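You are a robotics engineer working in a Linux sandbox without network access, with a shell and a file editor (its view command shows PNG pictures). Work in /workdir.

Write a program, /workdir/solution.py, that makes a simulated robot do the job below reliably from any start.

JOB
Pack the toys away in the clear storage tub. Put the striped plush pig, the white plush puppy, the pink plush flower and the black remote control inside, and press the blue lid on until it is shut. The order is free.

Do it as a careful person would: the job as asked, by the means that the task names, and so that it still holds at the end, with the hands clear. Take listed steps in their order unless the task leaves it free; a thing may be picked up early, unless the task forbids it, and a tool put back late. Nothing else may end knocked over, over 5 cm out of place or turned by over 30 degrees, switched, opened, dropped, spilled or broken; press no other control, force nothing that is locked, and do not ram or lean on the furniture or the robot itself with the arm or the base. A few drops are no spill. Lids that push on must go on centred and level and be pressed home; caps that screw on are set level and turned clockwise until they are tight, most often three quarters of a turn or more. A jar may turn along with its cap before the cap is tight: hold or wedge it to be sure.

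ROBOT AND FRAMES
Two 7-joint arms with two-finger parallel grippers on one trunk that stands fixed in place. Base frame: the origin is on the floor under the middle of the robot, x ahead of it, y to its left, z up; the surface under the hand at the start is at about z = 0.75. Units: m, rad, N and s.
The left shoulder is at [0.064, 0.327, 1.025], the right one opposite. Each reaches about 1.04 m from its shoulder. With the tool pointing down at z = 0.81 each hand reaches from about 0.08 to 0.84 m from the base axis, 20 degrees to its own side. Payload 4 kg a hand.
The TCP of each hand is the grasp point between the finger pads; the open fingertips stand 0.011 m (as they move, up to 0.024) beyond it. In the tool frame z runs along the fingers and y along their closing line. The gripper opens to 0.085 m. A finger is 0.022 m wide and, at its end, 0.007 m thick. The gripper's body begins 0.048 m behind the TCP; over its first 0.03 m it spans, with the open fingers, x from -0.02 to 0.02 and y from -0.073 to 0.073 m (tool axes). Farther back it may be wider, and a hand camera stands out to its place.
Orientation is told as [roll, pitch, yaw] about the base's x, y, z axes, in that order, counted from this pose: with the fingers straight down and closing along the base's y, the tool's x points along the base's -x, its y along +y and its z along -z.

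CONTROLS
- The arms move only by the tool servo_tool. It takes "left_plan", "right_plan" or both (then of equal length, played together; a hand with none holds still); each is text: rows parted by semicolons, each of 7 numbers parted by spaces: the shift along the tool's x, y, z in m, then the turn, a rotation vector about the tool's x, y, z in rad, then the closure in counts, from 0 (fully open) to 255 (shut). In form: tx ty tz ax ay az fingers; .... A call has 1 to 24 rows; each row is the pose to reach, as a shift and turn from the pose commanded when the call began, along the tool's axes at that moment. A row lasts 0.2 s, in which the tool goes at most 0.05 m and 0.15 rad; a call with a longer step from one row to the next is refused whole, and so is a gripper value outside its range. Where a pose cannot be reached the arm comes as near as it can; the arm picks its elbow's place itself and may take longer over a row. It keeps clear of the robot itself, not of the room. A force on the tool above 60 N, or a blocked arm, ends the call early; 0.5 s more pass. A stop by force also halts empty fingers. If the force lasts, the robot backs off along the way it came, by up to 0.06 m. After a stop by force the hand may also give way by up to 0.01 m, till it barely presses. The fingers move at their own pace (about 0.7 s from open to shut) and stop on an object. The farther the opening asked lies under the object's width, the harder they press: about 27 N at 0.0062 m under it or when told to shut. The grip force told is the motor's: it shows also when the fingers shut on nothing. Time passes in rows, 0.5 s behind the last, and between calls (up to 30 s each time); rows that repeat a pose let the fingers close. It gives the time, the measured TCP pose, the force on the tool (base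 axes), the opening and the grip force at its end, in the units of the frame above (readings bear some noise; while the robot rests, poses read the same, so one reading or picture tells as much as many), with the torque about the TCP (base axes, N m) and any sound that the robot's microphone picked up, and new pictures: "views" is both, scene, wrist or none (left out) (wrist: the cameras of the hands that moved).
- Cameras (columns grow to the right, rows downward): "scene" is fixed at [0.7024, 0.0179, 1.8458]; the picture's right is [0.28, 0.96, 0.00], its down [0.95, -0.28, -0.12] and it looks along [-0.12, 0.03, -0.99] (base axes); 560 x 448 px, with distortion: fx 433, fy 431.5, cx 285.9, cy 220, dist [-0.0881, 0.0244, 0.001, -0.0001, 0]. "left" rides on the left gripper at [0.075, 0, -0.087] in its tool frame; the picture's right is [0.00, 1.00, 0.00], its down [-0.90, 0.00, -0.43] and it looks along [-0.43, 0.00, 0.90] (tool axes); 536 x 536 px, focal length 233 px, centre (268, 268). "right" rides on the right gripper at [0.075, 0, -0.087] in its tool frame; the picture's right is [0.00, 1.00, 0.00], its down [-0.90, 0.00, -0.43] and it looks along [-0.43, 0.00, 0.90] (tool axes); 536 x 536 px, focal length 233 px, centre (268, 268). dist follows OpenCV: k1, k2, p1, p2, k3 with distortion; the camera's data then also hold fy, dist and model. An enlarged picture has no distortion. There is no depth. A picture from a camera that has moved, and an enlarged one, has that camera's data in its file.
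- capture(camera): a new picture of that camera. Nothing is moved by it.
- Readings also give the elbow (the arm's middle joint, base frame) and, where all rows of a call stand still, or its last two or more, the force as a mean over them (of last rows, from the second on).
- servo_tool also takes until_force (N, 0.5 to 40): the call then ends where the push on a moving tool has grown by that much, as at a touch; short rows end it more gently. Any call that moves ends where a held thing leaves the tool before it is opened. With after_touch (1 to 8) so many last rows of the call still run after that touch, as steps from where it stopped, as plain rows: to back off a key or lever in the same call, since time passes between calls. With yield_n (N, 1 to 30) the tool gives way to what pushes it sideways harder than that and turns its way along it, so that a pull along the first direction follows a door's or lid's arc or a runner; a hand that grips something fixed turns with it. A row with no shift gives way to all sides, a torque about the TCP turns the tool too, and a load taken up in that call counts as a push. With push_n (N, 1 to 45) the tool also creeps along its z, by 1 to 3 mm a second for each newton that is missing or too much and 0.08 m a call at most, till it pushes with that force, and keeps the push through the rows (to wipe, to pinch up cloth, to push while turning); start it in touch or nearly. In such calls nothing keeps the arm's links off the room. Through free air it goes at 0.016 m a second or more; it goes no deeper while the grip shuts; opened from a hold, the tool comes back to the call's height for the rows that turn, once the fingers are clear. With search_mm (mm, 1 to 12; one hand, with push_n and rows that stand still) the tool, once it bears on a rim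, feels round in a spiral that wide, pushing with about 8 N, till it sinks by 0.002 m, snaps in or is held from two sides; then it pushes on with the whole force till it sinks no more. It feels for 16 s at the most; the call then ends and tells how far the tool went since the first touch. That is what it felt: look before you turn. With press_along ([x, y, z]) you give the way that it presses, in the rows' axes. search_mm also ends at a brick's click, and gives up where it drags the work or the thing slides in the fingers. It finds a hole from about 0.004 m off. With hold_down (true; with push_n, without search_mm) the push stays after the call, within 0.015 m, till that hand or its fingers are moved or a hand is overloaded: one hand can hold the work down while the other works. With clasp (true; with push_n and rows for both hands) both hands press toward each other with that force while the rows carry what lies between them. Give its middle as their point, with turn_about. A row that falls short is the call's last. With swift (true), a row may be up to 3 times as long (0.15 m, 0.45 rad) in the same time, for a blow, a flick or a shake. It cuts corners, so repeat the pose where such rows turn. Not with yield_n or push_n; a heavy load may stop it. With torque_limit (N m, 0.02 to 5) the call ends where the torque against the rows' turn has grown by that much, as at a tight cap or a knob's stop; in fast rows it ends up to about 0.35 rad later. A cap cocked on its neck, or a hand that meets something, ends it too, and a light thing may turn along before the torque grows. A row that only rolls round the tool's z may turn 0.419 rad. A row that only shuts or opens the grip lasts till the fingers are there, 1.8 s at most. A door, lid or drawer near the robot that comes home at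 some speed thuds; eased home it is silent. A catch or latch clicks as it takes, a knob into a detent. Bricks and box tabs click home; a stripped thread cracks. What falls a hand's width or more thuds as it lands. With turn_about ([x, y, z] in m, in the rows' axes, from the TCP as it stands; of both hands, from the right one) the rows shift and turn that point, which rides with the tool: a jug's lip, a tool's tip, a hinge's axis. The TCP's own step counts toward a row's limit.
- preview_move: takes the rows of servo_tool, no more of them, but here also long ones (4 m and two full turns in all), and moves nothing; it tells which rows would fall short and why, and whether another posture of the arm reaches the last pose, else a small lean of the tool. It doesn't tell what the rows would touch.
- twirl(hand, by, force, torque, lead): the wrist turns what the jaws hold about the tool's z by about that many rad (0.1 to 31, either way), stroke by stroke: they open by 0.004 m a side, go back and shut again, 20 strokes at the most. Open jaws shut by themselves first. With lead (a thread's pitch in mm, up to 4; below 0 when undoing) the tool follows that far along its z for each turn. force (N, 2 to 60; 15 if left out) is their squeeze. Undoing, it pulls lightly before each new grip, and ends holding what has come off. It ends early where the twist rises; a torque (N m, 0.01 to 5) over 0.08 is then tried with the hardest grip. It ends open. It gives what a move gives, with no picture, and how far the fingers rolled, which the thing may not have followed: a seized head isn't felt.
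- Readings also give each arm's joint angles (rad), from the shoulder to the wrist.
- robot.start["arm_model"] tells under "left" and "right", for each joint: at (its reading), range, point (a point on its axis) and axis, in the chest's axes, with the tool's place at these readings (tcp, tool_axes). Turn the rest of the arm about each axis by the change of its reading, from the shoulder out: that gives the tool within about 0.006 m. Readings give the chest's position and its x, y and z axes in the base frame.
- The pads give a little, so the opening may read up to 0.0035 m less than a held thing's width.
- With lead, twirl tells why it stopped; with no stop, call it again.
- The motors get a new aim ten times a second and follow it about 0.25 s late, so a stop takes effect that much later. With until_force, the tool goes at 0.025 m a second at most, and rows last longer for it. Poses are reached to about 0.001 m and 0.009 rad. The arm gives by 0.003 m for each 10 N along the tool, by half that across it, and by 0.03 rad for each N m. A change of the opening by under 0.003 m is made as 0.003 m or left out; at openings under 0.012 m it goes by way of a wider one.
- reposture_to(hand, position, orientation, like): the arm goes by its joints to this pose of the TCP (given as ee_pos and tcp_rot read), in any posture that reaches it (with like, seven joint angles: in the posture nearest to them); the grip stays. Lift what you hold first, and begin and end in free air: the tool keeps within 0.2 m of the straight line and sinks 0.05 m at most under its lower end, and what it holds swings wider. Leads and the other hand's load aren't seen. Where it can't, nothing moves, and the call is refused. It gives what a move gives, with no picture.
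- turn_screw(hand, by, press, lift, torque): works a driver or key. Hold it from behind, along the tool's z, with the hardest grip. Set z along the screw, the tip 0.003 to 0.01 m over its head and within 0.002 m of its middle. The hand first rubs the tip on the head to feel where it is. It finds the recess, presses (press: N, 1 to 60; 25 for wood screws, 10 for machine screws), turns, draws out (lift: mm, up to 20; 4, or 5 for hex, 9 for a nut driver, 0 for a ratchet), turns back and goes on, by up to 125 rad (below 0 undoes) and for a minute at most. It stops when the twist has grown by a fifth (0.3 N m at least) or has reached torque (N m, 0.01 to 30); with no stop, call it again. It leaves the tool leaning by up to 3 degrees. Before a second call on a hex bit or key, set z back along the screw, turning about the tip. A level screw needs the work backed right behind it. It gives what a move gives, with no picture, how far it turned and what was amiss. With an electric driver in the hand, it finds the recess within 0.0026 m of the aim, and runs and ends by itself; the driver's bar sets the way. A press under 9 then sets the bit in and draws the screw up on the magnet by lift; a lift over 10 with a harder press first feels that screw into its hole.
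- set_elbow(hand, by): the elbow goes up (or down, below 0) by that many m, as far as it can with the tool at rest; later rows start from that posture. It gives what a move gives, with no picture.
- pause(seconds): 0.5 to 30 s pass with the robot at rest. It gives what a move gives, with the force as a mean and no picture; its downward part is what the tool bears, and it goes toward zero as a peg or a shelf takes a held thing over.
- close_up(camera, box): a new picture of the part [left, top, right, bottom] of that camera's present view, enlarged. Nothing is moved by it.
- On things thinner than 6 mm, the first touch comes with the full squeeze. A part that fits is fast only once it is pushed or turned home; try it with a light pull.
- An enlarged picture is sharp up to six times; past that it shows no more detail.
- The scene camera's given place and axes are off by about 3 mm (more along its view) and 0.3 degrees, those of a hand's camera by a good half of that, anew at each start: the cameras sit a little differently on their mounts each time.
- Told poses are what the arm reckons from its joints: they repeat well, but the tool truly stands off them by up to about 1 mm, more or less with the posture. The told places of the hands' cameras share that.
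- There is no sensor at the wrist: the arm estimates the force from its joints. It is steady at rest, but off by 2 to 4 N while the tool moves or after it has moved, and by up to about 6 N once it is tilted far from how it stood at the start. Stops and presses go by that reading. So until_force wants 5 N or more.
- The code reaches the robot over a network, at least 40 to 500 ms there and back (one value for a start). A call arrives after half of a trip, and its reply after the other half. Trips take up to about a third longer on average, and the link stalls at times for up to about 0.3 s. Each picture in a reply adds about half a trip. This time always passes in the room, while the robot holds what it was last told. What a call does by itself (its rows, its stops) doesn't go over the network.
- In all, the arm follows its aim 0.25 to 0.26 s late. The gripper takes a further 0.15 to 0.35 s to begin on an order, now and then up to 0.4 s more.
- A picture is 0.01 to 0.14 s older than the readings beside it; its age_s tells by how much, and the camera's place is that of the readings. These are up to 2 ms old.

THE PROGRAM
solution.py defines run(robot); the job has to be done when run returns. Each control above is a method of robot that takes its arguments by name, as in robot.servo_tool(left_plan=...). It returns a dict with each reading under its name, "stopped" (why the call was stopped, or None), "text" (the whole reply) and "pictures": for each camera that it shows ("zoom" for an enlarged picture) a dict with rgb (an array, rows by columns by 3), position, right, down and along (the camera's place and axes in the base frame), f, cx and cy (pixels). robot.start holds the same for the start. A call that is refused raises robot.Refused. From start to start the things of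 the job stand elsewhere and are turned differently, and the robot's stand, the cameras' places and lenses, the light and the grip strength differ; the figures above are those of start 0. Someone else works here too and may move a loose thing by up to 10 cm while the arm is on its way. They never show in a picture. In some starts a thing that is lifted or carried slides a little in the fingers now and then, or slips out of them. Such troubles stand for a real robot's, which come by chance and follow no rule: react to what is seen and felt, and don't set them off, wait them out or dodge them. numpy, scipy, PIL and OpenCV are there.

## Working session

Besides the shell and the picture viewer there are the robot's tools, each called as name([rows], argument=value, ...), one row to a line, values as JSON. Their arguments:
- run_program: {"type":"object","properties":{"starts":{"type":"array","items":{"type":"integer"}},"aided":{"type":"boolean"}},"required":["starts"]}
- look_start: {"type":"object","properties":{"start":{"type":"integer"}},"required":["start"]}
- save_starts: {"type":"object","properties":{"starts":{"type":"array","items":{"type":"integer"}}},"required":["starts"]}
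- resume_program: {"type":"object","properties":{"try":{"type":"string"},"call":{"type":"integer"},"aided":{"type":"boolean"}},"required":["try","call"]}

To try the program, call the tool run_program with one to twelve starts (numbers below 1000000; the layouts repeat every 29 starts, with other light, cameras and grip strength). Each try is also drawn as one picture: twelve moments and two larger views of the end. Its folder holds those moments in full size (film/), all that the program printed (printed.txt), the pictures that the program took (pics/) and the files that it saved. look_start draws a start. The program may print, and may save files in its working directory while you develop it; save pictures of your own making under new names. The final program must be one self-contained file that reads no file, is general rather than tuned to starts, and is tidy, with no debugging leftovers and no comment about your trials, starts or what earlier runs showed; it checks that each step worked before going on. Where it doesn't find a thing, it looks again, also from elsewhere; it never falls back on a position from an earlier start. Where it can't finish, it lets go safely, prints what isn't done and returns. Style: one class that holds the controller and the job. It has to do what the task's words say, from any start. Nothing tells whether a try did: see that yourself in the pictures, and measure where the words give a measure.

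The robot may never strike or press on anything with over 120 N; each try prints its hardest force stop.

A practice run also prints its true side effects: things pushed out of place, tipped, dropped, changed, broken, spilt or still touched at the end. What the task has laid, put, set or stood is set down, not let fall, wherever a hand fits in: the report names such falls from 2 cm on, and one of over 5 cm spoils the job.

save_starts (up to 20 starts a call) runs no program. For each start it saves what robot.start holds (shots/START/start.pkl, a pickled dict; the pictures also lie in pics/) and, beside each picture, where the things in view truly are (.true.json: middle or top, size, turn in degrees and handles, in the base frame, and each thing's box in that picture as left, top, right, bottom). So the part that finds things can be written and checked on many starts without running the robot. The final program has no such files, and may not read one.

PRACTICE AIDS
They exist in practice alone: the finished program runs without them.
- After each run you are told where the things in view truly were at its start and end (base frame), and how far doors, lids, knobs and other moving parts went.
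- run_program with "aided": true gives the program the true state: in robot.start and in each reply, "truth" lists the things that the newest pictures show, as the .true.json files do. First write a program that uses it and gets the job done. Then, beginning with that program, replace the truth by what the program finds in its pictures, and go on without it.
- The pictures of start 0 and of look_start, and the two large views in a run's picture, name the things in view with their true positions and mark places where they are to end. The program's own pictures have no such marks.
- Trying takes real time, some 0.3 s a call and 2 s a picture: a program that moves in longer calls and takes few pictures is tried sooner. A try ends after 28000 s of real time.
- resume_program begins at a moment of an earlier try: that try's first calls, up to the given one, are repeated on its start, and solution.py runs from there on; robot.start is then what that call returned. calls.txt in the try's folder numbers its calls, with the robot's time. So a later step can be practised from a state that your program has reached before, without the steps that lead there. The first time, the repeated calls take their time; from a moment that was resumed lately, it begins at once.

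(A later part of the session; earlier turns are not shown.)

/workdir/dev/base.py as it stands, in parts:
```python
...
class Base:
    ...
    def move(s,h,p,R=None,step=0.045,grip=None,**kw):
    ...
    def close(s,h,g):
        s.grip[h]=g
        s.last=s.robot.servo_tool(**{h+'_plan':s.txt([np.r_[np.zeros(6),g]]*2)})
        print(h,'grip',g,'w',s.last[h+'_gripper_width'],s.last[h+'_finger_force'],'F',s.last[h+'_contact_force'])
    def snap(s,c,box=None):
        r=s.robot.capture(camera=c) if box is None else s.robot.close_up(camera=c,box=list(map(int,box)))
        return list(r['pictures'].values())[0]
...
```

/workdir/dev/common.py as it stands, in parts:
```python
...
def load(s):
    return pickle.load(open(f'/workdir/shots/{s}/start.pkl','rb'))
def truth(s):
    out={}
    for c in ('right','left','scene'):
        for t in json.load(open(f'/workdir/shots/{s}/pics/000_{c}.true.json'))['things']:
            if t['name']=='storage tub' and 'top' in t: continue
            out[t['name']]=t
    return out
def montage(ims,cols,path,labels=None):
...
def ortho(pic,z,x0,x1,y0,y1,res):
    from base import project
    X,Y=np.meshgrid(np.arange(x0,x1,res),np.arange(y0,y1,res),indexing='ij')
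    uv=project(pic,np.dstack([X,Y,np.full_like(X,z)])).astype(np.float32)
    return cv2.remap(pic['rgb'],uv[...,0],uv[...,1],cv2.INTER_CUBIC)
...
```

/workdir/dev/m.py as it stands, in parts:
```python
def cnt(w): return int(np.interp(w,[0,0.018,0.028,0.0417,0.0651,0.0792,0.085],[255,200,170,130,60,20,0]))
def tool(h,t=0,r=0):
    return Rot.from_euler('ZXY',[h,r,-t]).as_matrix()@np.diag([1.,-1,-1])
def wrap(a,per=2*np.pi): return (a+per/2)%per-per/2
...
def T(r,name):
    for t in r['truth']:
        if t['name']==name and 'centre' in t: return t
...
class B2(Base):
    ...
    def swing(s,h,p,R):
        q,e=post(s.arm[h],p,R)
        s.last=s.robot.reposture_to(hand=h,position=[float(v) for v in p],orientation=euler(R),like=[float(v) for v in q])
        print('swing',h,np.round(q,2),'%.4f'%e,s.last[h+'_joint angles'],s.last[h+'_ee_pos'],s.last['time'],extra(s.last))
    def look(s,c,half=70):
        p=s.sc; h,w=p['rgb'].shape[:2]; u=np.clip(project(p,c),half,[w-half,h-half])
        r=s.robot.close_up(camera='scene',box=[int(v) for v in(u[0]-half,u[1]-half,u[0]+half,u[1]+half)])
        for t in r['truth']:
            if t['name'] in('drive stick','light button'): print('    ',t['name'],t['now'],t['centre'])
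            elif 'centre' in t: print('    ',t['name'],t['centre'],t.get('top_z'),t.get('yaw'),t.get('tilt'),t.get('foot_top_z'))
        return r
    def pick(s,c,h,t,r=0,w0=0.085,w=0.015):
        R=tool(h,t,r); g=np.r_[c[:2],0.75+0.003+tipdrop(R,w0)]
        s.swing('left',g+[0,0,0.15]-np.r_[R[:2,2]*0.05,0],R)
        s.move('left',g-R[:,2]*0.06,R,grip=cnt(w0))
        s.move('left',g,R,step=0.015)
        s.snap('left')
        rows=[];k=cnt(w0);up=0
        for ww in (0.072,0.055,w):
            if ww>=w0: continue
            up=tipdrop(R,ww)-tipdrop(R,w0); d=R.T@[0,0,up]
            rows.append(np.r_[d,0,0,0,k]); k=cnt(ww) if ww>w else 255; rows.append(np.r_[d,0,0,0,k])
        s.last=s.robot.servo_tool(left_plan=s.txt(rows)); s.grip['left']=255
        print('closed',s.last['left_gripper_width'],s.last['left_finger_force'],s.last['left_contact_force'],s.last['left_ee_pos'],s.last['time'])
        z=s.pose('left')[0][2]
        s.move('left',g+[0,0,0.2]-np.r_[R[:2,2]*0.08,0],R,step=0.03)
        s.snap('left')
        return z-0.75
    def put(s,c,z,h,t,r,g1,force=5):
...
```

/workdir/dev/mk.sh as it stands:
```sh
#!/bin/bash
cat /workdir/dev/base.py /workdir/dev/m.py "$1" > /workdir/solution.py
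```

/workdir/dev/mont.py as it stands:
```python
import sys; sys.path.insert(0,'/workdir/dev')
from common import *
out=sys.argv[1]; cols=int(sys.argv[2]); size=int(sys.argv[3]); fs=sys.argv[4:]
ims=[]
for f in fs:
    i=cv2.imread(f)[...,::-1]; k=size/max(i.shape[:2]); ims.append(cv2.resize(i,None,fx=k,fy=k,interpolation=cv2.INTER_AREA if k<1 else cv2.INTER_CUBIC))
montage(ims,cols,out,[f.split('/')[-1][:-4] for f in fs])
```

run_program(starts=[2], aided=true)

```text
start 2: the program ran to its end; ended at 157 s after 64 calls; force stops 0; side effects: none; picture: runs/021_start2/film.png
truly, at the start (base frame, m): remote control middle [0.396, 0.365, 0.761], turned -2.0 degrees; storage tub top [0.612, 0.297, 0.753], turned 93.0 degrees; striped plush pig middle [0.45, -0.104, 0.776]; storage tub middle [0.612, 0.297, 0.802], turned 93.0 degrees; plush puppy middle [0.79, 0.081, 0.768]; plush flower middle [0.642, -0.049, 0.768]; drive stick middle [0.44, 0.367, 0.787], turned to -0.0 degrees (shut 0.0, open 25.0); light button middle [0.359, 0.348, 0.764], slid to -0.0 (shut 0.0, open 0.003); artificial plant middle [0.633, 0.084, 0.781], turned -129.0 degrees
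truly, at the end (base frame, m): remote control middle [0.613, 0.25, 0.764], turned 0.0 degrees; storage tub top [0.612, 0.297, 0.753], turned 93.0 degrees; striped plush pig middle [0.571, 0.356, 0.802]; storage tub middle [0.612, 0.297, 0.802], turned 93.0 degrees; plush puppy middle [0.597, 0.257, 0.797]; plush flower middle [0.61, 0.32, 0.77]
truly, parts that move: drive stick turns from 0 (shut) to 25 (open) degrees: -0 at the start, -0.1 to 4.4 on the way, 4.4 at the end; light button slides from 0 (shut) to 3 (open) mm: -0 at the start, -0 to -0 on the way, -0 at the end; front wheels turns from 0 (shut) to 360 (open) degrees: 6 at the start, 6 to 6 on the way, 6 at the end; rear wheels turns from 0 (shut) to 360 (open) degrees: 0 at the start, 0 to 0 on the way, 0 at the end; clear pencil case lid turns from 0 (shut) to 115 (open) degrees: -0 at the start, -0 to -0 on the way, -0 at the end; blue pencil case lid turns from 0 (shut) to 115 (open) degrees: -0 at the start, -0 to -0 on the way, -0 at the end
t 109.0 []
left to [0.5845 0.3436 0.8155] at [0.5837 0.344  0.8148] ang err 0.005 F [-0.2, -0.1, 0.8] w 0.014 t 113.3 []
left grip 70 w 0.0624 0.0 F [-0.2, -0.1, 1.0]
left to [0.5698 0.3314 0.8616] at [0.5698 0.3307 0.8615] ang err 0.004 F [-0.4, 0.1, 0.4] w 0.0624 t 117.9 []
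left to [0.5421 0.3059 0.98  ] at [0.5426 0.3063 0.9801] ang err 0.004 F [-1.0, -1.0, 0.0] w 0.062 t 119.9 []
     remote control [0.613, 0.25, 0.764] None 0.0 0 [0.753, 0.776]
     striped plush pig [0.571, 0.356, 0.802] 0.838 None None None
     storage tub [0.612, 0.297, 0.802] None 93.0 0 [0.75, 0.854]
     plush puppy [0.79, 0.081, 0.768] 0.794 None None None
     plush flower [0.61, 0.32, 0.77] 0.789 None None None
     drive stick 0.0 [0.657, 0.254, 0.79]
     light button -0.0 [0.577, 0.232, 0.767]
     artificial plant [0.633, 0.084, 0.781] None -129.0 88 [0.727, 0.834]
swing left [ 0.46  0.85  0.09  1.05  0.12  0.88 -0.47] 0.0000 [0.45, 0.846, 0.073, 1.052, 0.136, 0.88, -0.482] [0.7406, 0.0805, 0.9171] 123.8 []
left to [0.7366 0.081  0.8227] at [0.7365 0.0815 0.8235] ang err 0.003 F [0.7, -1.1, -0.7] w 0.085 t 125.5 []
left to [0.76   0.081  0.7674] at [0.7601 0.0812 0.7667] ang err 0.010 F [-0.6, 0.8, 0.8] w 0.085 t 127.6 []
closed 0.0129 35.4 [1.4, 0.6, 2.2] [0.7599, 0.0811, 0.7794] 132.4
left to [0.7288 0.081  0.9674] at [0.7294 0.0811 0.9669] ang err 0.006 F [0.6, 1.2, -2.3] w 0.0125 t 134.7 []
swing left [ 0.24  0.27  0.09  1.94  0.18  0.45 -0.36] 0.0001 [0.248, 0.276, 0.099, 1.93, 0.162, 0.461, -0.337] [0.5691, 0.2747, 0.9705] 139.0 []
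left to [0.5931 0.276  0.9   ] at [0.5938 0.2762 0.8997] ang err 0.006 F [-0.1, -1.0, 0.2] w 0.0125 t 140.3 []
left to [0.5931 0.276  0.8224] at [0.5935 0.2753 0.8223] ang err 0.007 F [-0.1, 0.4, -0.2] w 0.0125 t 144.4 []
left grip 70 w 0.0616 0.2 F [0.1, 0.2, 0.1]
left to [0.5695 0.274  0.8663] at [0.5685 0.2737 0.866 ] ang err 0.005 F [-1.1, -0.4, 0.1] w 0.0616 t 149.4 []
left to [0.5213 0.2722 0.98  ] at [0.5219 0.2729 0.9801] ang err 0.009 F [0.6, 1.4, -0.4] w 0.0616 t 151.5 []
swing left [-1.22  0.2  -0.01  1.46  0.    1.48  0.01] 0.0000 [-1.194, 0.195, 0.023, 1.464, -0.005, 1.482, 0.017] [0.1997, 0.6995, 1.1001] 156.5 []
     remote control [0.613, 0.25, 0.764] None 0.0 0 [0.753, 0.776]
     striped plush pig [0.571, 0.356, 0.802] 0.837 None None None
     storage tub [0.612, 0.297, 0.802] None 93.0 0 [0.75, 0.854]
     plush puppy [0.597, 0.257, 0.797] 0.823 None None None
     plush flower [0.61, 0.32, 0.77] 0.789 None None None
```

```bash
cd /workdir; D=$(ls -d runs/* | tail -1); grep -E 'closed|stopped|remote|plush|tub|stick' $D/printed.txt | cut -c1-200; python dev/mont.py v/a.png 4 400 $(ls $D/pics/*.png | tail -n +5)
```

```text
closed 0.0308 35.3 [-1.0, -0.4, -0.5] [0.3959, 0.3652, 0.7782] 28.7
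     remote control [0.613, 0.257, 0.764] None 2.0 0 [0.753, 0.776]
     striped plush pig [0.45, -0.104, 0.776] 0.803 None None None
     storage tub [0.612, 0.297, 0.802] None 93.0 0 [0.75, 0.854]
     plush puppy [0.79, 0.081, 0.768] 0.794 None None None
     plush flower [0.642, -0.049, 0.768] 0.786 None None None
     drive stick 0.0 [0.657, 0.262, 0.79]
closed 0.014 29.9 [-0.4, 0.5, 1.7] [0.6509, -0.0553, 0.7786] 60.8
     remote control [0.613, 0.25, 0.764] None 0.0 0 [0.753, 0.776]
     striped plush pig [0.45, -0.104, 0.776] 0.803 None None None
     storage tub [0.612, 0.297, 0.802] None 93.0 0 [0.75, 0.854]
     plush puppy [0.79, 0.081, 0.768] 0.794 None None None
     plush flower [0.61, 0.324, 0.771] 0.789 None None None
     drive stick 0.0 [0.657, 0.254, 0.79]
closed 0.0144 30.9 [-0.1, -0.9, 2.1] [0.4503, -0.1044, 0.7785] 99.2
     remote control [0.613, 0.25, 0.764] None 0.0 0 [0.753, 0.776]
     striped plush pig [0.571, 0.356, 0.802] 0.838 None None None
     storage tub [0.612, 0.297, 0.802] None 93.0 0 [0.75, 0.854]
     plush puppy [0.79, 0.081, 0.768] 0.794 None None None
     plush flower [0.61, 0.32, 0.77] 0.789 None None None
     drive stick 0.0 [0.657, 0.254, 0.79]
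closed 0.0129 35.4 [1.4, 0.6, 2.2] [0.7599, 0.0811, 0.7794] 132.4
     remote control [0.613, 0.25, 0.764] None 0.0 0 [0.753, 0.776]
     striped plush pig [0.571, 0.356, 0.802] 0.837 None None None
     storage tub [0.612, 0.297, 0.802] None 93.0 0 [0.75, 0.854]
     plush puppy [0.597, 0.257, 0.797] 0.823 None None None
     plush flower [0.61, 0.32, 0.77] 0.789 None None None
```

View /workdir/v/a.png

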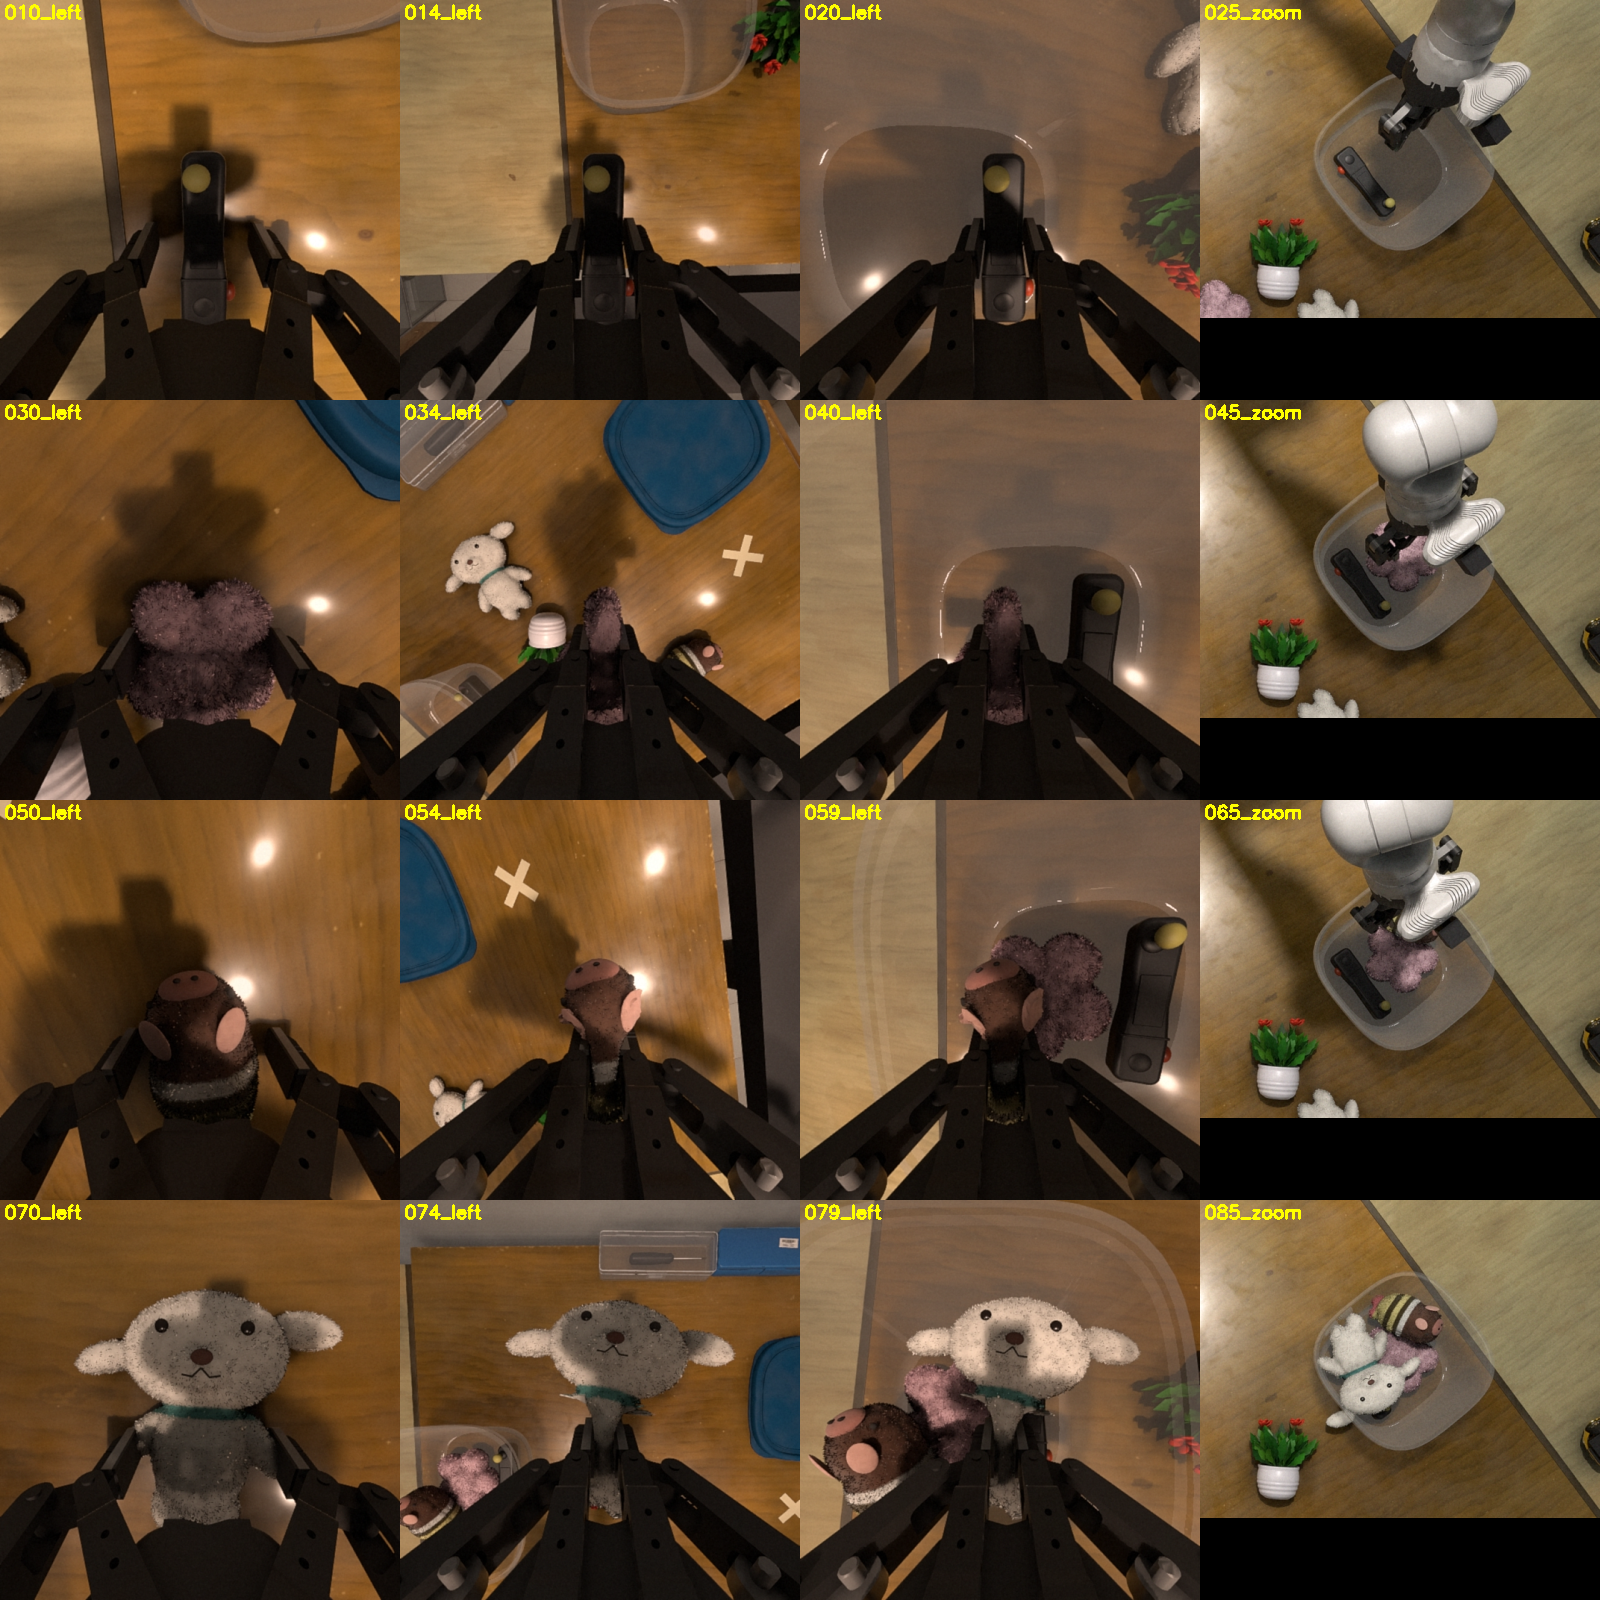

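```bash
cd /workdir/dev; python - <<'E'
s=open('m.py').read()
s=s.replace("def pick(s,c,h,t,r=0,w0=0.085,w=0.015):","def pick(s,c,h,t,r=0,w0=0.085,w=0.015,full=True):")
s=s.replace("if ww>=w0: continue","if ww>=w0 or ww<w: continue")
s=s.replace("k=cnt(ww) if ww>w else 255;","k=cnt(ww) if ww>w or not full else 255;").replace("s.grip['left']=255","s.grip['left']=k")
s=s.replace("        s.snap('left')\n        rows=[]","        rows=[]")
open('m.py','w').write(s)
E
cat > e12.py <<'E'
START=2
def run(robot):
    b=B2(robot)
    b.swing('right',[0.2,-0.65,1.1],tool(-1.2))
    b.swing('left',[0.2,0.7,1.1],tool(1.2))
    r=robot.capture(camera='scene'); b.sc=r['pictures']['scene']
    tub=T(r,'storage tub'); c=np.array(tub['centre']); az=np.arctan2(c[1]-0.335,c[0]-0.06)
    a=az+wrap(np.radians(tub['yaw'])-az,np.pi/2); U=np.array([np.cos(a),np.sin(a),0]); V=np.array([-U[1],U[0],0])
    rem=T(r,'remote control'); p=np.array(rem['centre']); az=np.arctan2(p[1]-0.335,p[0]-0.06)
    h=az+wrap(np.radians(rem['yaw'])-az,np.pi)
    z=b.pick(p,h,0.3,w0=0.065,w=0.032)
    b.put(c-0.037*V,0.753+z+0.002,a,0.3,-0.2,130)
    h=np.radians(-38); f=np.array(T(r,'plush flower')['centre'])
    for w in (0.06,0.05,0.04,0.05):
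        p=f+0.012*np.array([np.cos(h),np.sin(h),0])
        z=b.pick(p,h,0.3,w=w,full=False)
        print('W',w,T(robot.capture(camera='left'),'plush flower'),b.last['left_finger_force'])
        b.move('left',np.r_[p[:2],0.75+z+0.003],step=0.03); b.close('left',0); b.move('left',np.r_[p[:2],0.93])
        t=T(robot.capture(camera='left'),'plush flower'); print('  after',t); f=np.array(t['centre'])
    z=b.pick(f+0.012*np.array([np.cos(h),np.sin(h),0]),h,0.3,w=0.05,full=False)
    b.put(c+0.02*V+0.012*U,0.753+z+0.008,a,0.3,0.15,20)
    b.look(c)
    p=np.array(T(r,'striped plush pig')['centre'])
    z=b.pick(p,np.radians(-105),0.2)
    b.put(c-0.04*V-0.028*U,0.753+z+0.028,a,0.3,-0.25,70)
    b.look(c)
    p=np.array(T(r,'plush puppy')['centre'])+[-0.025,0,0]
    z=b.pick(p,0,0.4)
    b.put(c+0.02*V-0.02*U,0.753+z+0.038,a,0.5,0,70)
    b.swing('left',[0.2,0.7,1.1],tool(1.2))
    b.look(c)
E
./mk.sh e12.py
```

```text
(no output)
```

run_program(starts=[2], aided=true)

```text
start 2: the program ran to its end; ended at 222 s after 103 calls; force stops 0; side effects: none; picture: runs/022_start2/film.png
truly, at the start (base frame, m): remote control middle [0.396, 0.365, 0.761], turned -2.0 degrees; storage tub top [0.612, 0.297, 0.753], turned 93.0 degrees; striped plush pig middle [0.45, -0.104, 0.776]; storage tub middle [0.612, 0.297, 0.802], turned 93.0 degrees; plush puppy middle [0.79, 0.081, 0.768]; plush flower middle [0.642, -0.049, 0.768]; drive stick middle [0.44, 0.367, 0.787], turned to -0.0 degrees (shut 0.0, open 25.0); light button middle [0.359, 0.348, 0.764], slid to -0.0 (shut 0.0, open 0.003); artificial plant middle [0.633, 0.084, 0.781], turned -129.0 degrees
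truly, at the end (base frame, m): remote control middle [0.612, 0.253, 0.764], turned 0.0 degrees; storage tub top [0.612, 0.298, 0.753], turned 93.0 degrees; striped plush pig middle [0.587, 0.246, 0.802]; storage tub middle [0.612, 0.298, 0.802], turned 93.0 degrees; plush puppy middle [0.61, 0.306, 0.773]; plush flower middle [0.661, -0.039, 0.766]
truly, parts that move: drive stick turns from 0 (shut) to 25 (open) degrees: -0 at the start, -0 to 0.1 on the way, 0.1 at the end; light button slides from 0 (shut) to 3 (open) mm: -0 at the start, -0 to -0 on the way, -0 at the end; front wheels turns from 0 (shut) to 360 (open) degrees: 6 at the start, 6 to 6 on the way, 6 at the end; rear wheels turns from 0 (shut) to 360 (open) degrees: 0 at the start, 0 to 0 on the way, 0 at the end; clear pencil case lid turns from 0 (shut) to 115 (open) degrees: -0 at the start, -0 to -0 on the way, -0 at the end; blue pencil case lid turns from 0 (shut) to 115 (open) degrees: -0 at the start, -0 to -0 on the way, -0 at the end
14 t 175.2 []
left to [0.5861 0.2556 0.8102] at [0.587  0.256  0.8104] ang err 0.005 F [0.4, 0.7, 2.3] w 0.014 t 179.8 []
left grip 70 w 0.0612 0.0 F [0.3, -1.1, 0.9]
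left to [0.5717 0.2668 0.857 ] at [0.5712 0.2673 0.8563] ang err 0.007 F [0.6, -0.3, 0.6] w 0.0612 t 184.2 []
left to [0.54   0.2887 0.98  ] at [0.5398 0.2888 0.9807] ang err 0.005 F [0.0, 0.0, 0.1] w 0.0612 t 186.2 []
     remote control [0.612, 0.253, 0.764] None 0.0 0 [0.753, 0.776]
     striped plush pig [0.587, 0.261, 0.802] 0.829 None None None
     storage tub [0.612, 0.298, 0.802] None 93.0 0 [0.75, 0.854]
     plush puppy [0.79, 0.081, 0.768] 0.794 None None None
     plush flower [0.661, -0.039, 0.766] 0.785 None None None
     light button -0.0 [0.576, 0.235, 0.767]
     drive stick -0.0 [0.656, 0.257, 0.79]
     artificial plant [0.632, 0.087, 0.781] None -127.0 88 [0.727, 0.834]
swing left [ 0.45  0.86  0.09  1.03  0.12  0.89 -0.46] 0.0000 [0.456, 0.857, 0.101, 1.03, 0.096, 0.888, -0.45] [0.7458, 0.0808, 0.9171] 190.1 []
left to [0.7416 0.081  0.8227] at [0.7417 0.0811 0.8234] ang err 0.005 F [-0.9, 1.0, 1.2] w 0.085 t 191.6 []
left to [0.765  0.081  0.7674] at [0.7645 0.0813 0.7675] ang err 0.007 F [-1.2, 0.3, 1.2] w 0.085 t 193.6 []
closed 0.0125 33.7 [0.1, 1.4, 1.1] [0.764, 0.0816, 0.7795] 198.4
left to [0.7338 0.081  0.9674] at [0.7335 0.0812 0.9662] ang err 0.002 F [0.4, -2.0, -0.7] w 0.0125 t 200.9 []
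swing left [ 0.09  0.26  0.04  1.96  0.1   0.43 -0.19] 0.0000 [0.113, 0.262, 0.072, 1.953, 0.066, 0.436, -0.152] [0.5672, 0.3154, 0.97] 205.2 []
left to [0.591  0.3159 0.9   ] at [0.5908 0.3157 0.9006] ang err 0.010 F [-2.6, -0.8, 1.3] w 0.0125 t 206.5 []
left to [0.591  0.3159 0.8205] at [0.5914 0.3162 0.8198] ang err 0.005 F [1.0, 1.5, 0.0] w 0.0125 t 210.7 []
left grip 70 w 0.062 0.1 F [0.4, 0.7, 0.9]
left to [0.5671 0.3141 0.8636] at [0.5667 0.3142 0.8637] ang err 0.006 F [0.0, 1.2, 0.2] w 0.062 t 215.0 []
left to [0.5192 0.3122 0.98  ] at [0.5202 0.3126 0.9803] ang err 0.006 F [-0.3, 0.1, -0.7] w 0.062 t 217.0 []
swing left [-1.22  0.2  -0.01  1.46  0.    1.48  0.01] 0.0000 [-1.154, 0.195, 0.072, 1.466, -0.012, 1.482, 0.03] [0.1998, 0.6997, 1.0996] 221.5 []
     remote control [0.612, 0.253, 0.764] None 0.0 0 [0.753, 0.776]
     striped plush pig [0.587, 0.246, 0.802] 0.829 None None None
     storage tub [0.612, 0.298, 0.802] None 93.0 0 [0.75, 0.854]
     plush puppy [0.61, 0.306, 0.773] 0.799 None None None
     plush flower [0.661, -0.039, 0.766] 0.785 None None None
```

```bash
cd /workdir; D=$(ls -d runs/* | tail -1); grep -E 'closed|stopped|remote|plush|tub|stick' $D/printed.txt | cut -c1-260; python dev/mont.py v/a.png 6 280 $(ls $D/pics/*.png | tail -n +5)
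```

```text
closed 0.0308 36.0 [-0.5, 0.1, 0.5] [0.3966, 0.3653, 0.7778] 28.2
closed 0.0601 3.0 [-1.0, -1.4, 1.1] [0.6511, -0.0559, 0.7739] 57.0
W 0.06 {'name': 'plush flower', 'centre': [0.632, -0.042, 0.931], 'corners': [[0.679, -0.055, 0.957], [0.642, 0.009, 0.924], [0.588, -0.059, 0.928], [0.641, -0.088, 0.946]], 'top_z': 0.968} 1.1
left to [ 0.6515 -0.0564  0.7769] at [ 0.652  -0.0565  0.7772] ang err 0.002 F [0.4, 0.2, -0.9] w 0.0593 t 63.2 ['stopped in row 7 (left hand): the held thing left the tool; the commanded pose is now the ']
  after {'name': 'plush flower', 'centre': [0.665, -0.019, 0.766], 'corners': [[0.711, -0.05, 0.765], [0.699, 0.027, 0.764], [0.628, 0.02, 0.767], [0.618, -0.042, 0.765]], 'top_z': 0.785}
closed 0.0503 5.1 [1.2, 0.2, 8.8] [0.6778, -0.0256, 0.7818] 75.5
left to [ 0.6558 -0.0118  0.9668] at [ 0.6645 -0.019   0.8698] ang err 0.008 F [0.7, 1.2, 0.4] w 0.0488 t 77.2 ['stopped in row 4 (left hand): the held thing left the tool; the commanded pose is now the ']
W 0.05 {'name': 'plush flower', 'centre': [0.672, -0.02, 0.766], 'corners': [[0.726, -0.037, 0.764], [0.693, 0.033, 0.764], [0.627, 0.008, 0.767], [0.634, -0.054, 0.765]], 'top_z': 0.785} 0.0
  after {'name': 'plush flower', 'centre': [0.68, -0.016, 0.766], 'corners': [[0.734, -0.031, 0.764], [0.699, 0.039, 0.764], [0.633, 0.011, 0.767], [0.642, -0.051, 0.765]], 'top_z': 0.785}
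closed 0.0402 4.6 [0.5, 0.4, 3.7] [0.6893, -0.0236, 0.778] 93.8
W 0.04 {'name': 'plush flower', 'centre': [0.665, -0.001, 0.94], 'corners': [[0.718, -0.02, 0.934], [0.672, 0.044, 0.924], [0.617, 0.025, 0.933], [0.681, -0.041, 0.959]], 'top_z': 0.973} 2.3
  after {'name': 'plush flower', 'centre': [0.677, -0.021, 0.766], 'corners': [[0.731, -0.037, 0.764], [0.697, 0.033, 0.764], [0.631, 0.007, 0.767], [0.639, -0.055, 0.765]], 'top_z': 0.785}
closed 0.0503 2.9 [0.6, 0.7, 3.0] [0.6869, -0.0276, 0.777] 113.6
left to [ 0.6678 -0.0138  0.9668] at [ 0.6764 -0.0212  0.8773] ang err 0.006 F [-0.3, 0.3, -0.2] w 0.0491 t 115.4 ['stopped in row 4 (left hand): the held thing left the tool; the commanded pose is now the ']
W 0.05 {'name': 'plush flower', 'centre': [0.659, -0.035, 0.766], 'corners': [[0.711, -0.057, 0.765], [0.685, 0.016, 0.764], [0.617, -0.003, 0.767], [0.618, -0.065, 0.764]], 'top_z': 0.785} 0.1
  after {'name': 'plush flower', 'centre': [0.656, -0.044, 0.766], 'corners': [[0.703, -0.074, 0.765], [0.69, 0.002, 0.764], [0.619, -0.005, 0.767], [0.61, -0.067, 0.765]], 'top_z': 0.785}
closed 0.0511 5.2 [1.6, 1.0, 7.5] [0.6686, -0.0517, 0.782] 132.9
left to [ 0.6468 -0.0368  0.9668] at [ 0.6553 -0.0435  0.8686] ang err 0.010 F [-0.4, 0.1, -0.6] w 0.0499 t 134.6 ['stopped in row 4 (left hand): the held thing left the tool; the commanded pose is now the ']
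     remote control [0.612, 0.253, 0.764] None 0.0 0 [0.753, 0.776]
     striped plush pig [0.45, -0.104, 0.776] 0.803 None None None
     storage tub [0.612, 0.298, 0.802] None 93.0 0 [0.75, 0.854]
     plush puppy [0.79, 0.081, 0.768] 0.794 None None None
     plush flower [0.661, -0.039, 0.766] 0.785 None None None
     drive stick -0.0 [0.656, 0.257, 0.79]
closed 0.014 32.0 [-0.1, -0.1, 2.1] [0.45, -0.1047, 0.7792] 166.5
     remote control [0.612, 0.253, 0.764] None 0.0 0 [0.753, 0.776]
     striped plush pig [0.587, 0.261, 0.802] 0.829 None None None
     storage tub [0.612, 0.298, 0.802] None 93.0 0 [0.75, 0.854]
     plush puppy [0.79, 0.081, 0.768] 0.794 None None None
     plush flower [0.661, -0.039, 0.766] 0.785 None None None
     drive stick -0.0 [0.656, 0.257, 0.79]
closed 0.0125 33.7 [0.1, 1.4, 1.1] [0.764, 0.0816, 0.7795] 198.4
     remote control [0.612, 0.253, 0.764] None 0.0 0 [0.753, 0.776]
     striped plush pig [0.587, 0.246, 0.802] 0.829 None None None
     storage tub [0.612, 0.298, 0.802] None 93.0 0 [0.75, 0.854]
     plush puppy [0.61, 0.306, 0.773] 0.799 None None None
     plush flower [0.661, -0.039, 0.766] 0.785 None None None
```

View /workdir/v/a.png

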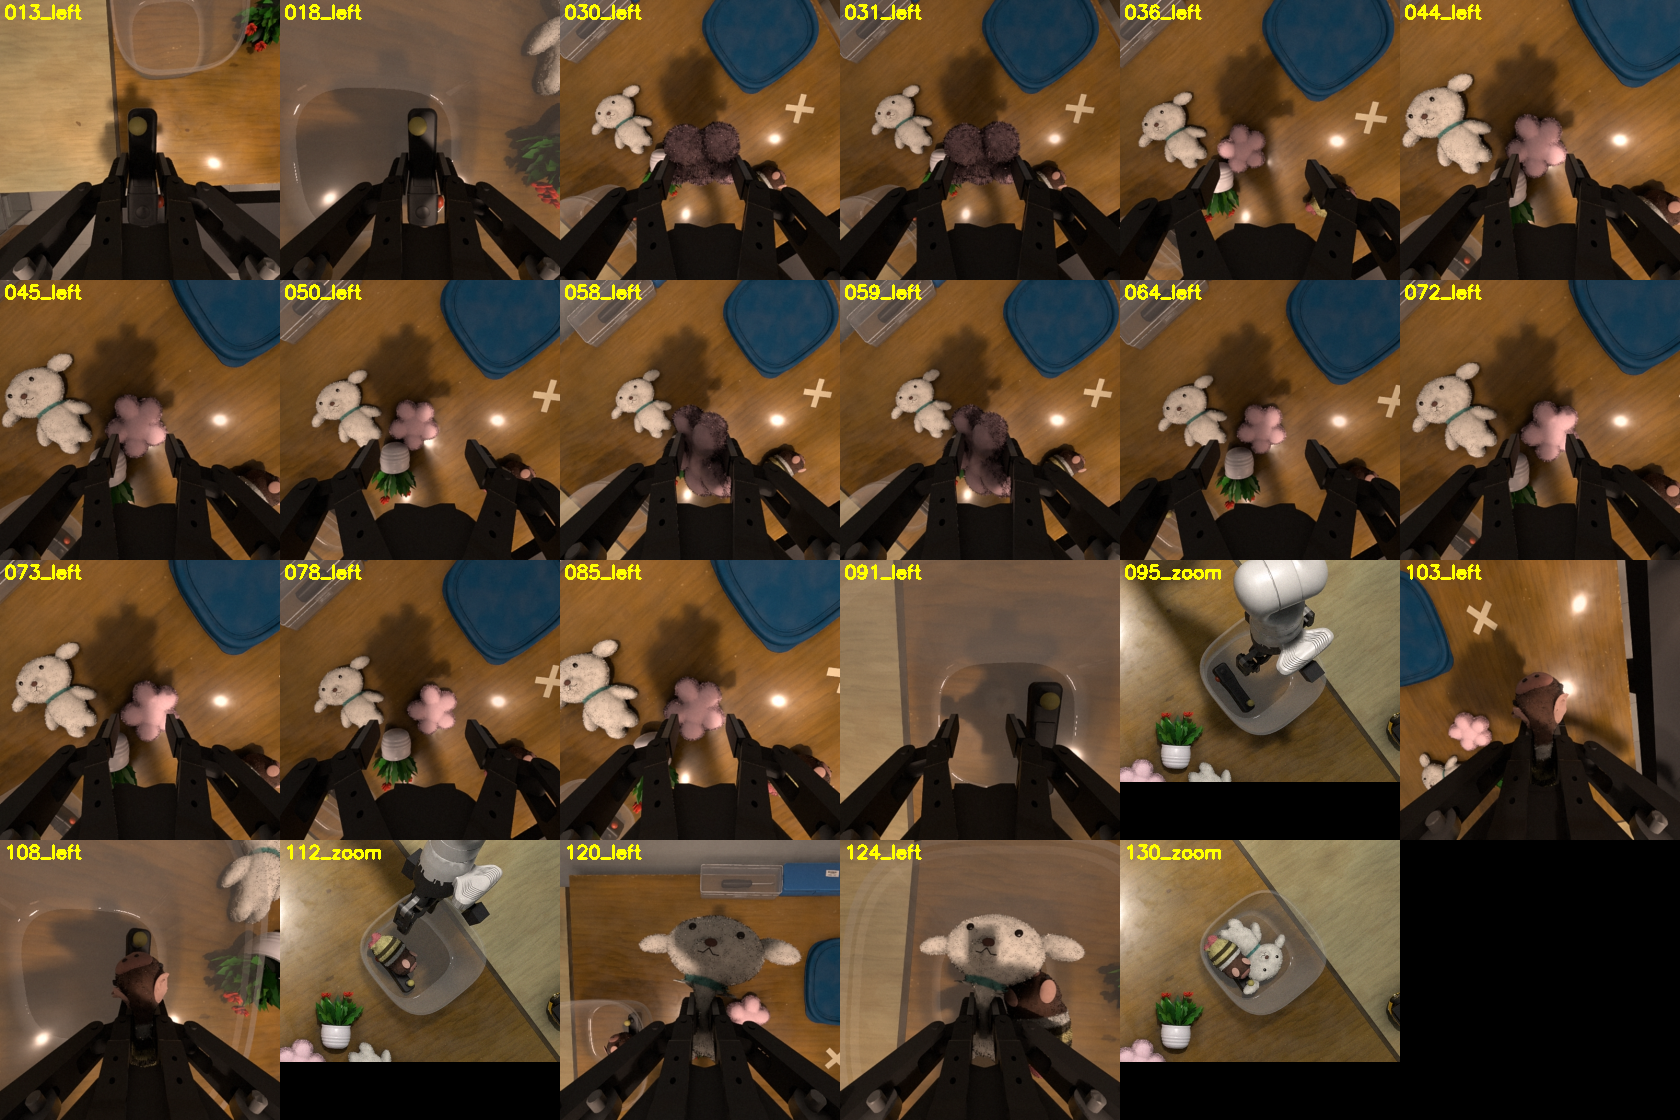

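save_starts(starts=[29,30,31,32,33,34,35,36,37,38,39,40,41,42,43,44,45,46,47,48])

```text
shots/29: start.pkl, pics/000_scene.true.json, pics/000_right.true.json, pics/000_left.true.json
shots/30: start.pkl, pics/000_scene.true.json, pics/000_right.true.json, pics/000_left.true.json
shots/31: start.pkl, pics/000_scene.true.json, pics/000_right.true.json, pics/000_left.true.json
shots/32: start.pkl, pics/000_scene.true.json, pics/000_right.true.json, pics/000_left.true.json
shots/33: start.pkl, pics/000_scene.true.json, pics/000_right.true.json, pics/000_left.true.json
shots/34: start.pkl, pics/000_scene.true.json, pics/000_right.true.json, pics/000_left.true.json
shots/35: start.pkl, pics/000_scene.true.json, pics/000_right.true.json, pics/000_left.true.json
shots/36: start.pkl, pics/000_scene.true.json, pics/000_right.true.json, pics/000_left.true.json
shots/37: start.pkl, pics/000_scene.true.json, pics/000_right.true.json, pics/000_left.true.json
shots/38: start.pkl, pics/000_scene.true.json, pics/000_right.true.json, pics/000_left.true.json
shots/39: start.pkl, pics/000_scene.true.json, pics/000_right.true.json, pics/000_left.true.json
shots/40: start.pkl, pics/000_scene.true.json, pics/000_right.true.json, pics/000_left.true.json
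shots/41: start.pkl, pics/000_scene.true.json, pics/000_right.true.json, pics/000_left.true.json
shots/42: start.pkl, pics/000_scene.true.json, pics/000_right.true.json, pics/000_left.true.json
shots/43: start.pkl, pics/000_scene.true.json, pics/000_right.true.json, pics/000_left.true.json
shots/44: start.pkl, pics/000_scene.true.json, pics/000_right.true.json, pics/000_left.true.json
shots/45: start.pkl, pics/000_scene.true.json, pics/000_right.true.json, pics/000_left.true.json
shots/46: start.pkl, pics/000_scene.true.json, pics/000_right.true.json, pics/000_left.true.json
shots/47: start.pkl, pics/000_scene.true.json, pics/000_right.true.json, pics/000_left.true.json
shots/48: start.pkl, pics/000_scene.true.json, pics/000_right.true.json, pics/000_left.true.json
```

save_starts(starts=[58,59,60,61,62,63,64,65,66,67,68,69,70,71,72,73,74,75,76,77])

```text
shots/58: start.pkl, pics/000_scene.true.json, pics/000_right.true.json, pics/000_left.true.json
shots/59: start.pkl, pics/000_scene.true.json, pics/000_right.true.json, pics/000_left.true.json
shots/60: start.pkl, pics/000_scene.true.json, pics/000_right.true.json, pics/000_left.true.json
shots/61: start.pkl, pics/000_scene.true.json, pics/000_right.true.json, pics/000_left.true.json
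shots/62: start.pkl, pics/000_scene.true.json, pics/000_right.true.json, pics/000_left.true.json
shots/63: start.pkl, pics/000_scene.true.json, pics/000_right.true.json, pics/000_left.true.json
shots/64: start.pkl, pics/000_scene.true.json, pics/000_right.true.json, pics/000_left.true.json
shots/65: start.pkl, pics/000_scene.true.json, pics/000_right.true.json, pics/000_left.true.json
shots/66: start.pkl, pics/000_scene.true.json, pics/000_right.true.json, pics/000_left.true.json
shots/67: start.pkl, pics/000_scene.true.json, pics/000_right.true.json, pics/000_left.true.json
shots/68: start.pkl, pics/000_scene.true.json, pics/000_right.true.json, pics/000_left.true.json
shots/69: start.pkl, pics/000_scene.true.json, pics/000_right.true.json, pics/000_left.true.json
shots/70: start.pkl, pics/000_scene.true.json, pics/000_right.true.json, pics/000_left.true.json
shots/71: start.pkl, pics/000_scene.true.json, pics/000_right.true.json, pics/000_left.true.json
shots/72: start.pkl, pics/000_scene.true.json, pics/000_right.true.json, pics/000_left.true.json
shots/73: start.pkl, pics/000_scene.true.json, pics/000_right.true.json, pics/000_left.true.json
shots/74: start.pkl, pics/000_scene.true.json, pics/000_right.true.json, pics/000_left.true.json
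shots/75: start.pkl, pics/000_scene.true.json, pics/000_right.true.json, pics/000_left.true.json
shots/76: start.pkl, pics/000_scene.true.json, pics/000_right.true.json, pics/000_left.true.json
shots/77: start.pkl, pics/000_scene.true.json, pics/000_right.true.json, pics/000_left.true.json
```

save_starts(starts=[87,88,89,90,91,92,93,94,95,96,97,98,99,100,101,102,103,104,105,106])

```text
shots/87: start.pkl, pics/000_scene.true.json, pics/000_right.true.json, pics/000_left.true.json
shots/88: start.pkl, pics/000_scene.true.json, pics/000_right.true.json, pics/000_left.true.json
shots/89: start.pkl, pics/000_scene.true.json, pics/000_right.true.json, pics/000_left.true.json
shots/90: start.pkl, pics/000_scene.true.json, pics/000_right.true.json, pics/000_left.true.json
shots/91: start.pkl, pics/000_scene.true.json, pics/000_right.true.json, pics/000_left.true.json
shots/92: start.pkl, pics/000_scene.true.json, pics/000_right.true.json, pics/000_left.true.json
shots/93: start.pkl, pics/000_scene.true.json, pics/000_right.true.json, pics/000_left.true.json
shots/94: start.pkl, pics/000_scene.true.json, pics/000_right.true.json, pics/000_left.true.json
shots/95: start.pkl, pics/000_scene.true.json, pics/000_right.true.json, pics/000_left.true.json
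shots/96: start.pkl, pics/000_scene.true.json, pics/000_right.true.json, pics/000_left.true.json
shots/97: start.pkl, pics/000_scene.true.json, pics/000_right.true.json, pics/000_left.true.json
shots/98: start.pkl, pics/000_scene.true.json, pics/000_right.true.json, pics/000_left.true.json
shots/99: start.pkl, pics/000_scene.true.json, pics/000_right.true.json, pics/000_left.true.json
shots/100: start.pkl, pics/000_scene.true.json, pics/000_right.true.json, pics/000_left.true.json
shots/101: start.pkl, pics/000_scene.true.json, pics/000_right.true.json, pics/000_left.true.json
shots/102: start.pkl, pics/000_scene.true.json, pics/000_right.true.json, pics/000_left.true.json
shots/103: start.pkl, pics/000_scene.true.json, pics/000_right.true.json, pics/000_left.true.json
shots/104: start.pkl, pics/000_scene.true.json, pics/000_right.true.json, pics/000_left.true.json
shots/105: start.pkl, pics/000_scene.true.json, pics/000_right.true.json, pics/000_left.true.json
shots/106: start.pkl, pics/000_scene.true.json, pics/000_right.true.json, pics/000_left.true.json
```

```bash
cd /workdir/dev; cat > t1.py <<'E'
from common import *
import os
S=sorted(int(s) for s in os.listdir('/workdir/shots'))
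for s in S:
    st=load(s); p=st['pictures']['scene']; T=truth(s)
    if s>=29 and s<62: print(s,np.round(p['position'],2),int(p['f']),p['rgb'].shape,[ (np.round(T[k]['centre'][:2],2).tolist()) for k in('storage tub','remote control','tub lid','plush flower') if k in T],st['pictures']['left']['f'],st['pictures']['left']['rgb'].shape, st['left_ee_pos'],st['right_ee_pos'])
ims=[ortho(load(s)['pictures']['scene'],0.77,0.1,1.1,-0.6,0.7,0.0055) for s in S[20:]]
montage(ims,8,'/workdir/v/a.png',S[20:])
print(truth(1).keys())
E
python t1.py
```

```text
29 [ 0.77 -0.21  1.8 ] 363 (448, 560, 3) [[0.82, 0.31], [0.56, 0.33], [0.69, -0.05]] 233.3 (536, 536, 3) [0.4441, 0.3126, 1.0967] [0.3681, -0.0777, 1.159]
30 [ 0.83 -0.26  2.14] 553 (448, 560, 3) [[0.73, 0.34], [0.48, 0.25], [0.64, -0.05]] 233.3 (536, 536, 3) [0.4696, 0.2731, 1.0872] [0.3598, -0.1113, 1.147]
31 [ 0.64 -0.12  1.85] 340 (448, 560, 3) [[0.61, 0.3], [0.4, 0.36], [0.64, -0.05]] 233.3 (536, 536, 3) [0.3833, 0.2538, 1.1596] [0.4438, -0.1213, 1.0762]
32 [0.56 0.38 1.87] 373 (448, 560, 3) [[0.68, 0.37], [0.35, -0.01], [0.64, -0.05]] 233.3 (536, 536, 3) [0.4558, 0.2958, 1.0737] [0.4475, -0.1059, 1.0767]
33 [0.69 0.15 1.94] 412 (448, 560, 3) [[0.6, 0.48], [0.35, 0.21], [0.64, -0.05]] 233.3 (536, 536, 3) [0.4013, 0.3674, 1.1711] [0.375, -0.028, 1.0723]
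34 [0.67 0.16 1.89] 462 (448, 560, 3) [[0.54, 0.35], [0.27, 0.19], [0.59, -0.05]] 233.3 (536, 536, 3) [0.4506, 0.3042, 1.0872] [0.4492, -0.0974, 1.1214]
35 [0.7  0.05 1.9 ] 432 (448, 560, 3) [[0.62, 0.41], [0.32, 0.19], [0.64, -0.05]] 233.3 (536, 536, 3) [0.4349, 0.3272, 1.0966] [0.4405, -0.1313, 1.1129]
36 [0.45 0.17 1.91] 376 (448, 560, 3) [[0.59, 0.37], [0.34, 0.38], [0.59, -0.05]] 233.3 (536, 536, 3) [0.4098, 0.3578, 1.0998] [0.3673, -0.0802, 1.1606]
37 [0.59 0.25 1.92] 360 (448, 560, 3) [[0.7, 0.37], [0.47, 0.17], [0.69, -0.1]] 233.3 (536, 536, 3) [0.3892, 0.2471, 1.1182] [0.3677, -0.0794, 1.1635]
38 [0.92 0.41 2.21] 506 (448, 560, 3) [[0.76, 0.5], [0.32, 0.03], [0.69, 0.0]] 233.3 (536, 536, 3) [0.3921, 0.2397, 1.1457] [0.4551, -0.0642, 1.1134]
39 [0.85 0.03 1.81] 415 (448, 560, 3) [[0.79, 0.28], [0.41, -0.04], [0.59, -0.1]] 233.3 (536, 536, 3) [0.3918, 0.2405, 1.132] [0.3647, -0.0935, 1.1668]
40 [0.64 0.02 1.86] 431 (448, 560, 3) [[0.61, 0.37], [0.37, 0.13], [0.59, 0.0]] 233.3 (536, 536, 3) [0.4187, 0.3453, 1.1511] [0.3672, -0.0825, 1.1602]
41 [ 0.45 -0.21  1.85] 387 (448, 560, 3) [[0.64, 0.43], [0.46, 0.08], [0.69, 0.0]] 233.3 (536, 536, 3) [0.5254, 0.3393, 1.0764] [0.3729, -0.0501, 1.1403]
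42 [0.58 0.13 1.93] 384 (448, 560, 3) [[0.64, 0.34], [0.27, 0.04], [0.64, -0.05]] 233.3 (536, 536, 3) [0.4103, 0.2077, 1.1541] [0.443, -0.1232, 1.0655]
43 [0.81 0.14 1.9 ] 413 (448, 560, 3) [[0.68, 0.46], [0.41, 0.24], [0.69, -0.05]] 233.3 (536, 536, 3) [0.3956, 0.2359, 1.1104] [0.449, -0.0986, 1.0864]
44 [0.85 0.25 2.21] 556 (448, 560, 3) [[0.53, 0.32], [0.21, -0.01], [0.59, -0.1]] 233.3 (536, 536, 3) [0.4033, 0.2198, 1.0934] [0.443, -0.1228, 1.1337]
45 [0.5  0.1  1.87] 435 (448, 560, 3) [[0.7, 0.31], [0.5, 0.32], [0.64, -0.1]] 233.3 (536, 536, 3) [0.4124, 0.2036, 1.1301] [0.4418, -0.1274, 1.0776]
46 [0.68 0.2  1.95] 347 (448, 560, 3) [[0.68, 0.51], [0.32, -0.01], [0.64, -0.05]] 233.3 (536, 536, 3) [0.4352, 0.3265, 1.1592] [0.4455, -0.1101, 1.1327]
47 [0.57 0.   1.95] 321 (448, 560, 3) [[0.61, 0.41], [0.26, 0.26], [0.64, -0.05]] 233.3 (536, 536, 3) [0.4386, 0.3214, 1.1321] [0.3631, -0.0978, 1.1694]
48 [0.53 0.2  1.94] 333 (448, 560, 3) [[0.56, 0.36], [0.36, -0.02], [0.64, -0.1]] 233.3 (536, 536, 3) [0.4081, 0.2114, 1.1678] [0.4406, -0.1319, 1.0672]
58 [ 0.63 -0.31  1.78] 382 (448, 560, 3) [[0.82, 0.31], [0.56, 0.33], [0.69, -0.05]] 233.3 (536, 536, 3) [0.4732, 0.2683, 1.0768] [0.3593, -0.113, 1.1603]
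59 [0.73 0.09 1.84] 455 (448, 560, 3) [[0.73, 0.34], [0.48, 0.25], [0.64, -0.05]] 233.3 (536, 536, 3) [0.3807, 0.2578, 1.1581] [0.4373, -0.142, 1.1254]
60 [0.39 0.42 2.16] 520 (448, 560, 3) [[0.61, 0.3], [0.4, 0.36], [0.64, -0.05]] 233.3 (536, 536, 3) [0.4032, 0.2213, 1.1536] [0.4369, -0.1432, 1.1137]
61 [0.55 0.19 1.92] 364 (448, 560, 3) [[0.68, 0.37], [0.35, -0.01], [0.64, -0.05]] 233.3 (536, 536, 3) [0.4762, 0.262, 1.0911] [0.3534, -0.1298, 1.1571]
dict_keys(['remote control', 'striped plush pig', 'storage tub', 'plush puppy', 'plush flower', 'drive stick', 'artificial plant'])
```

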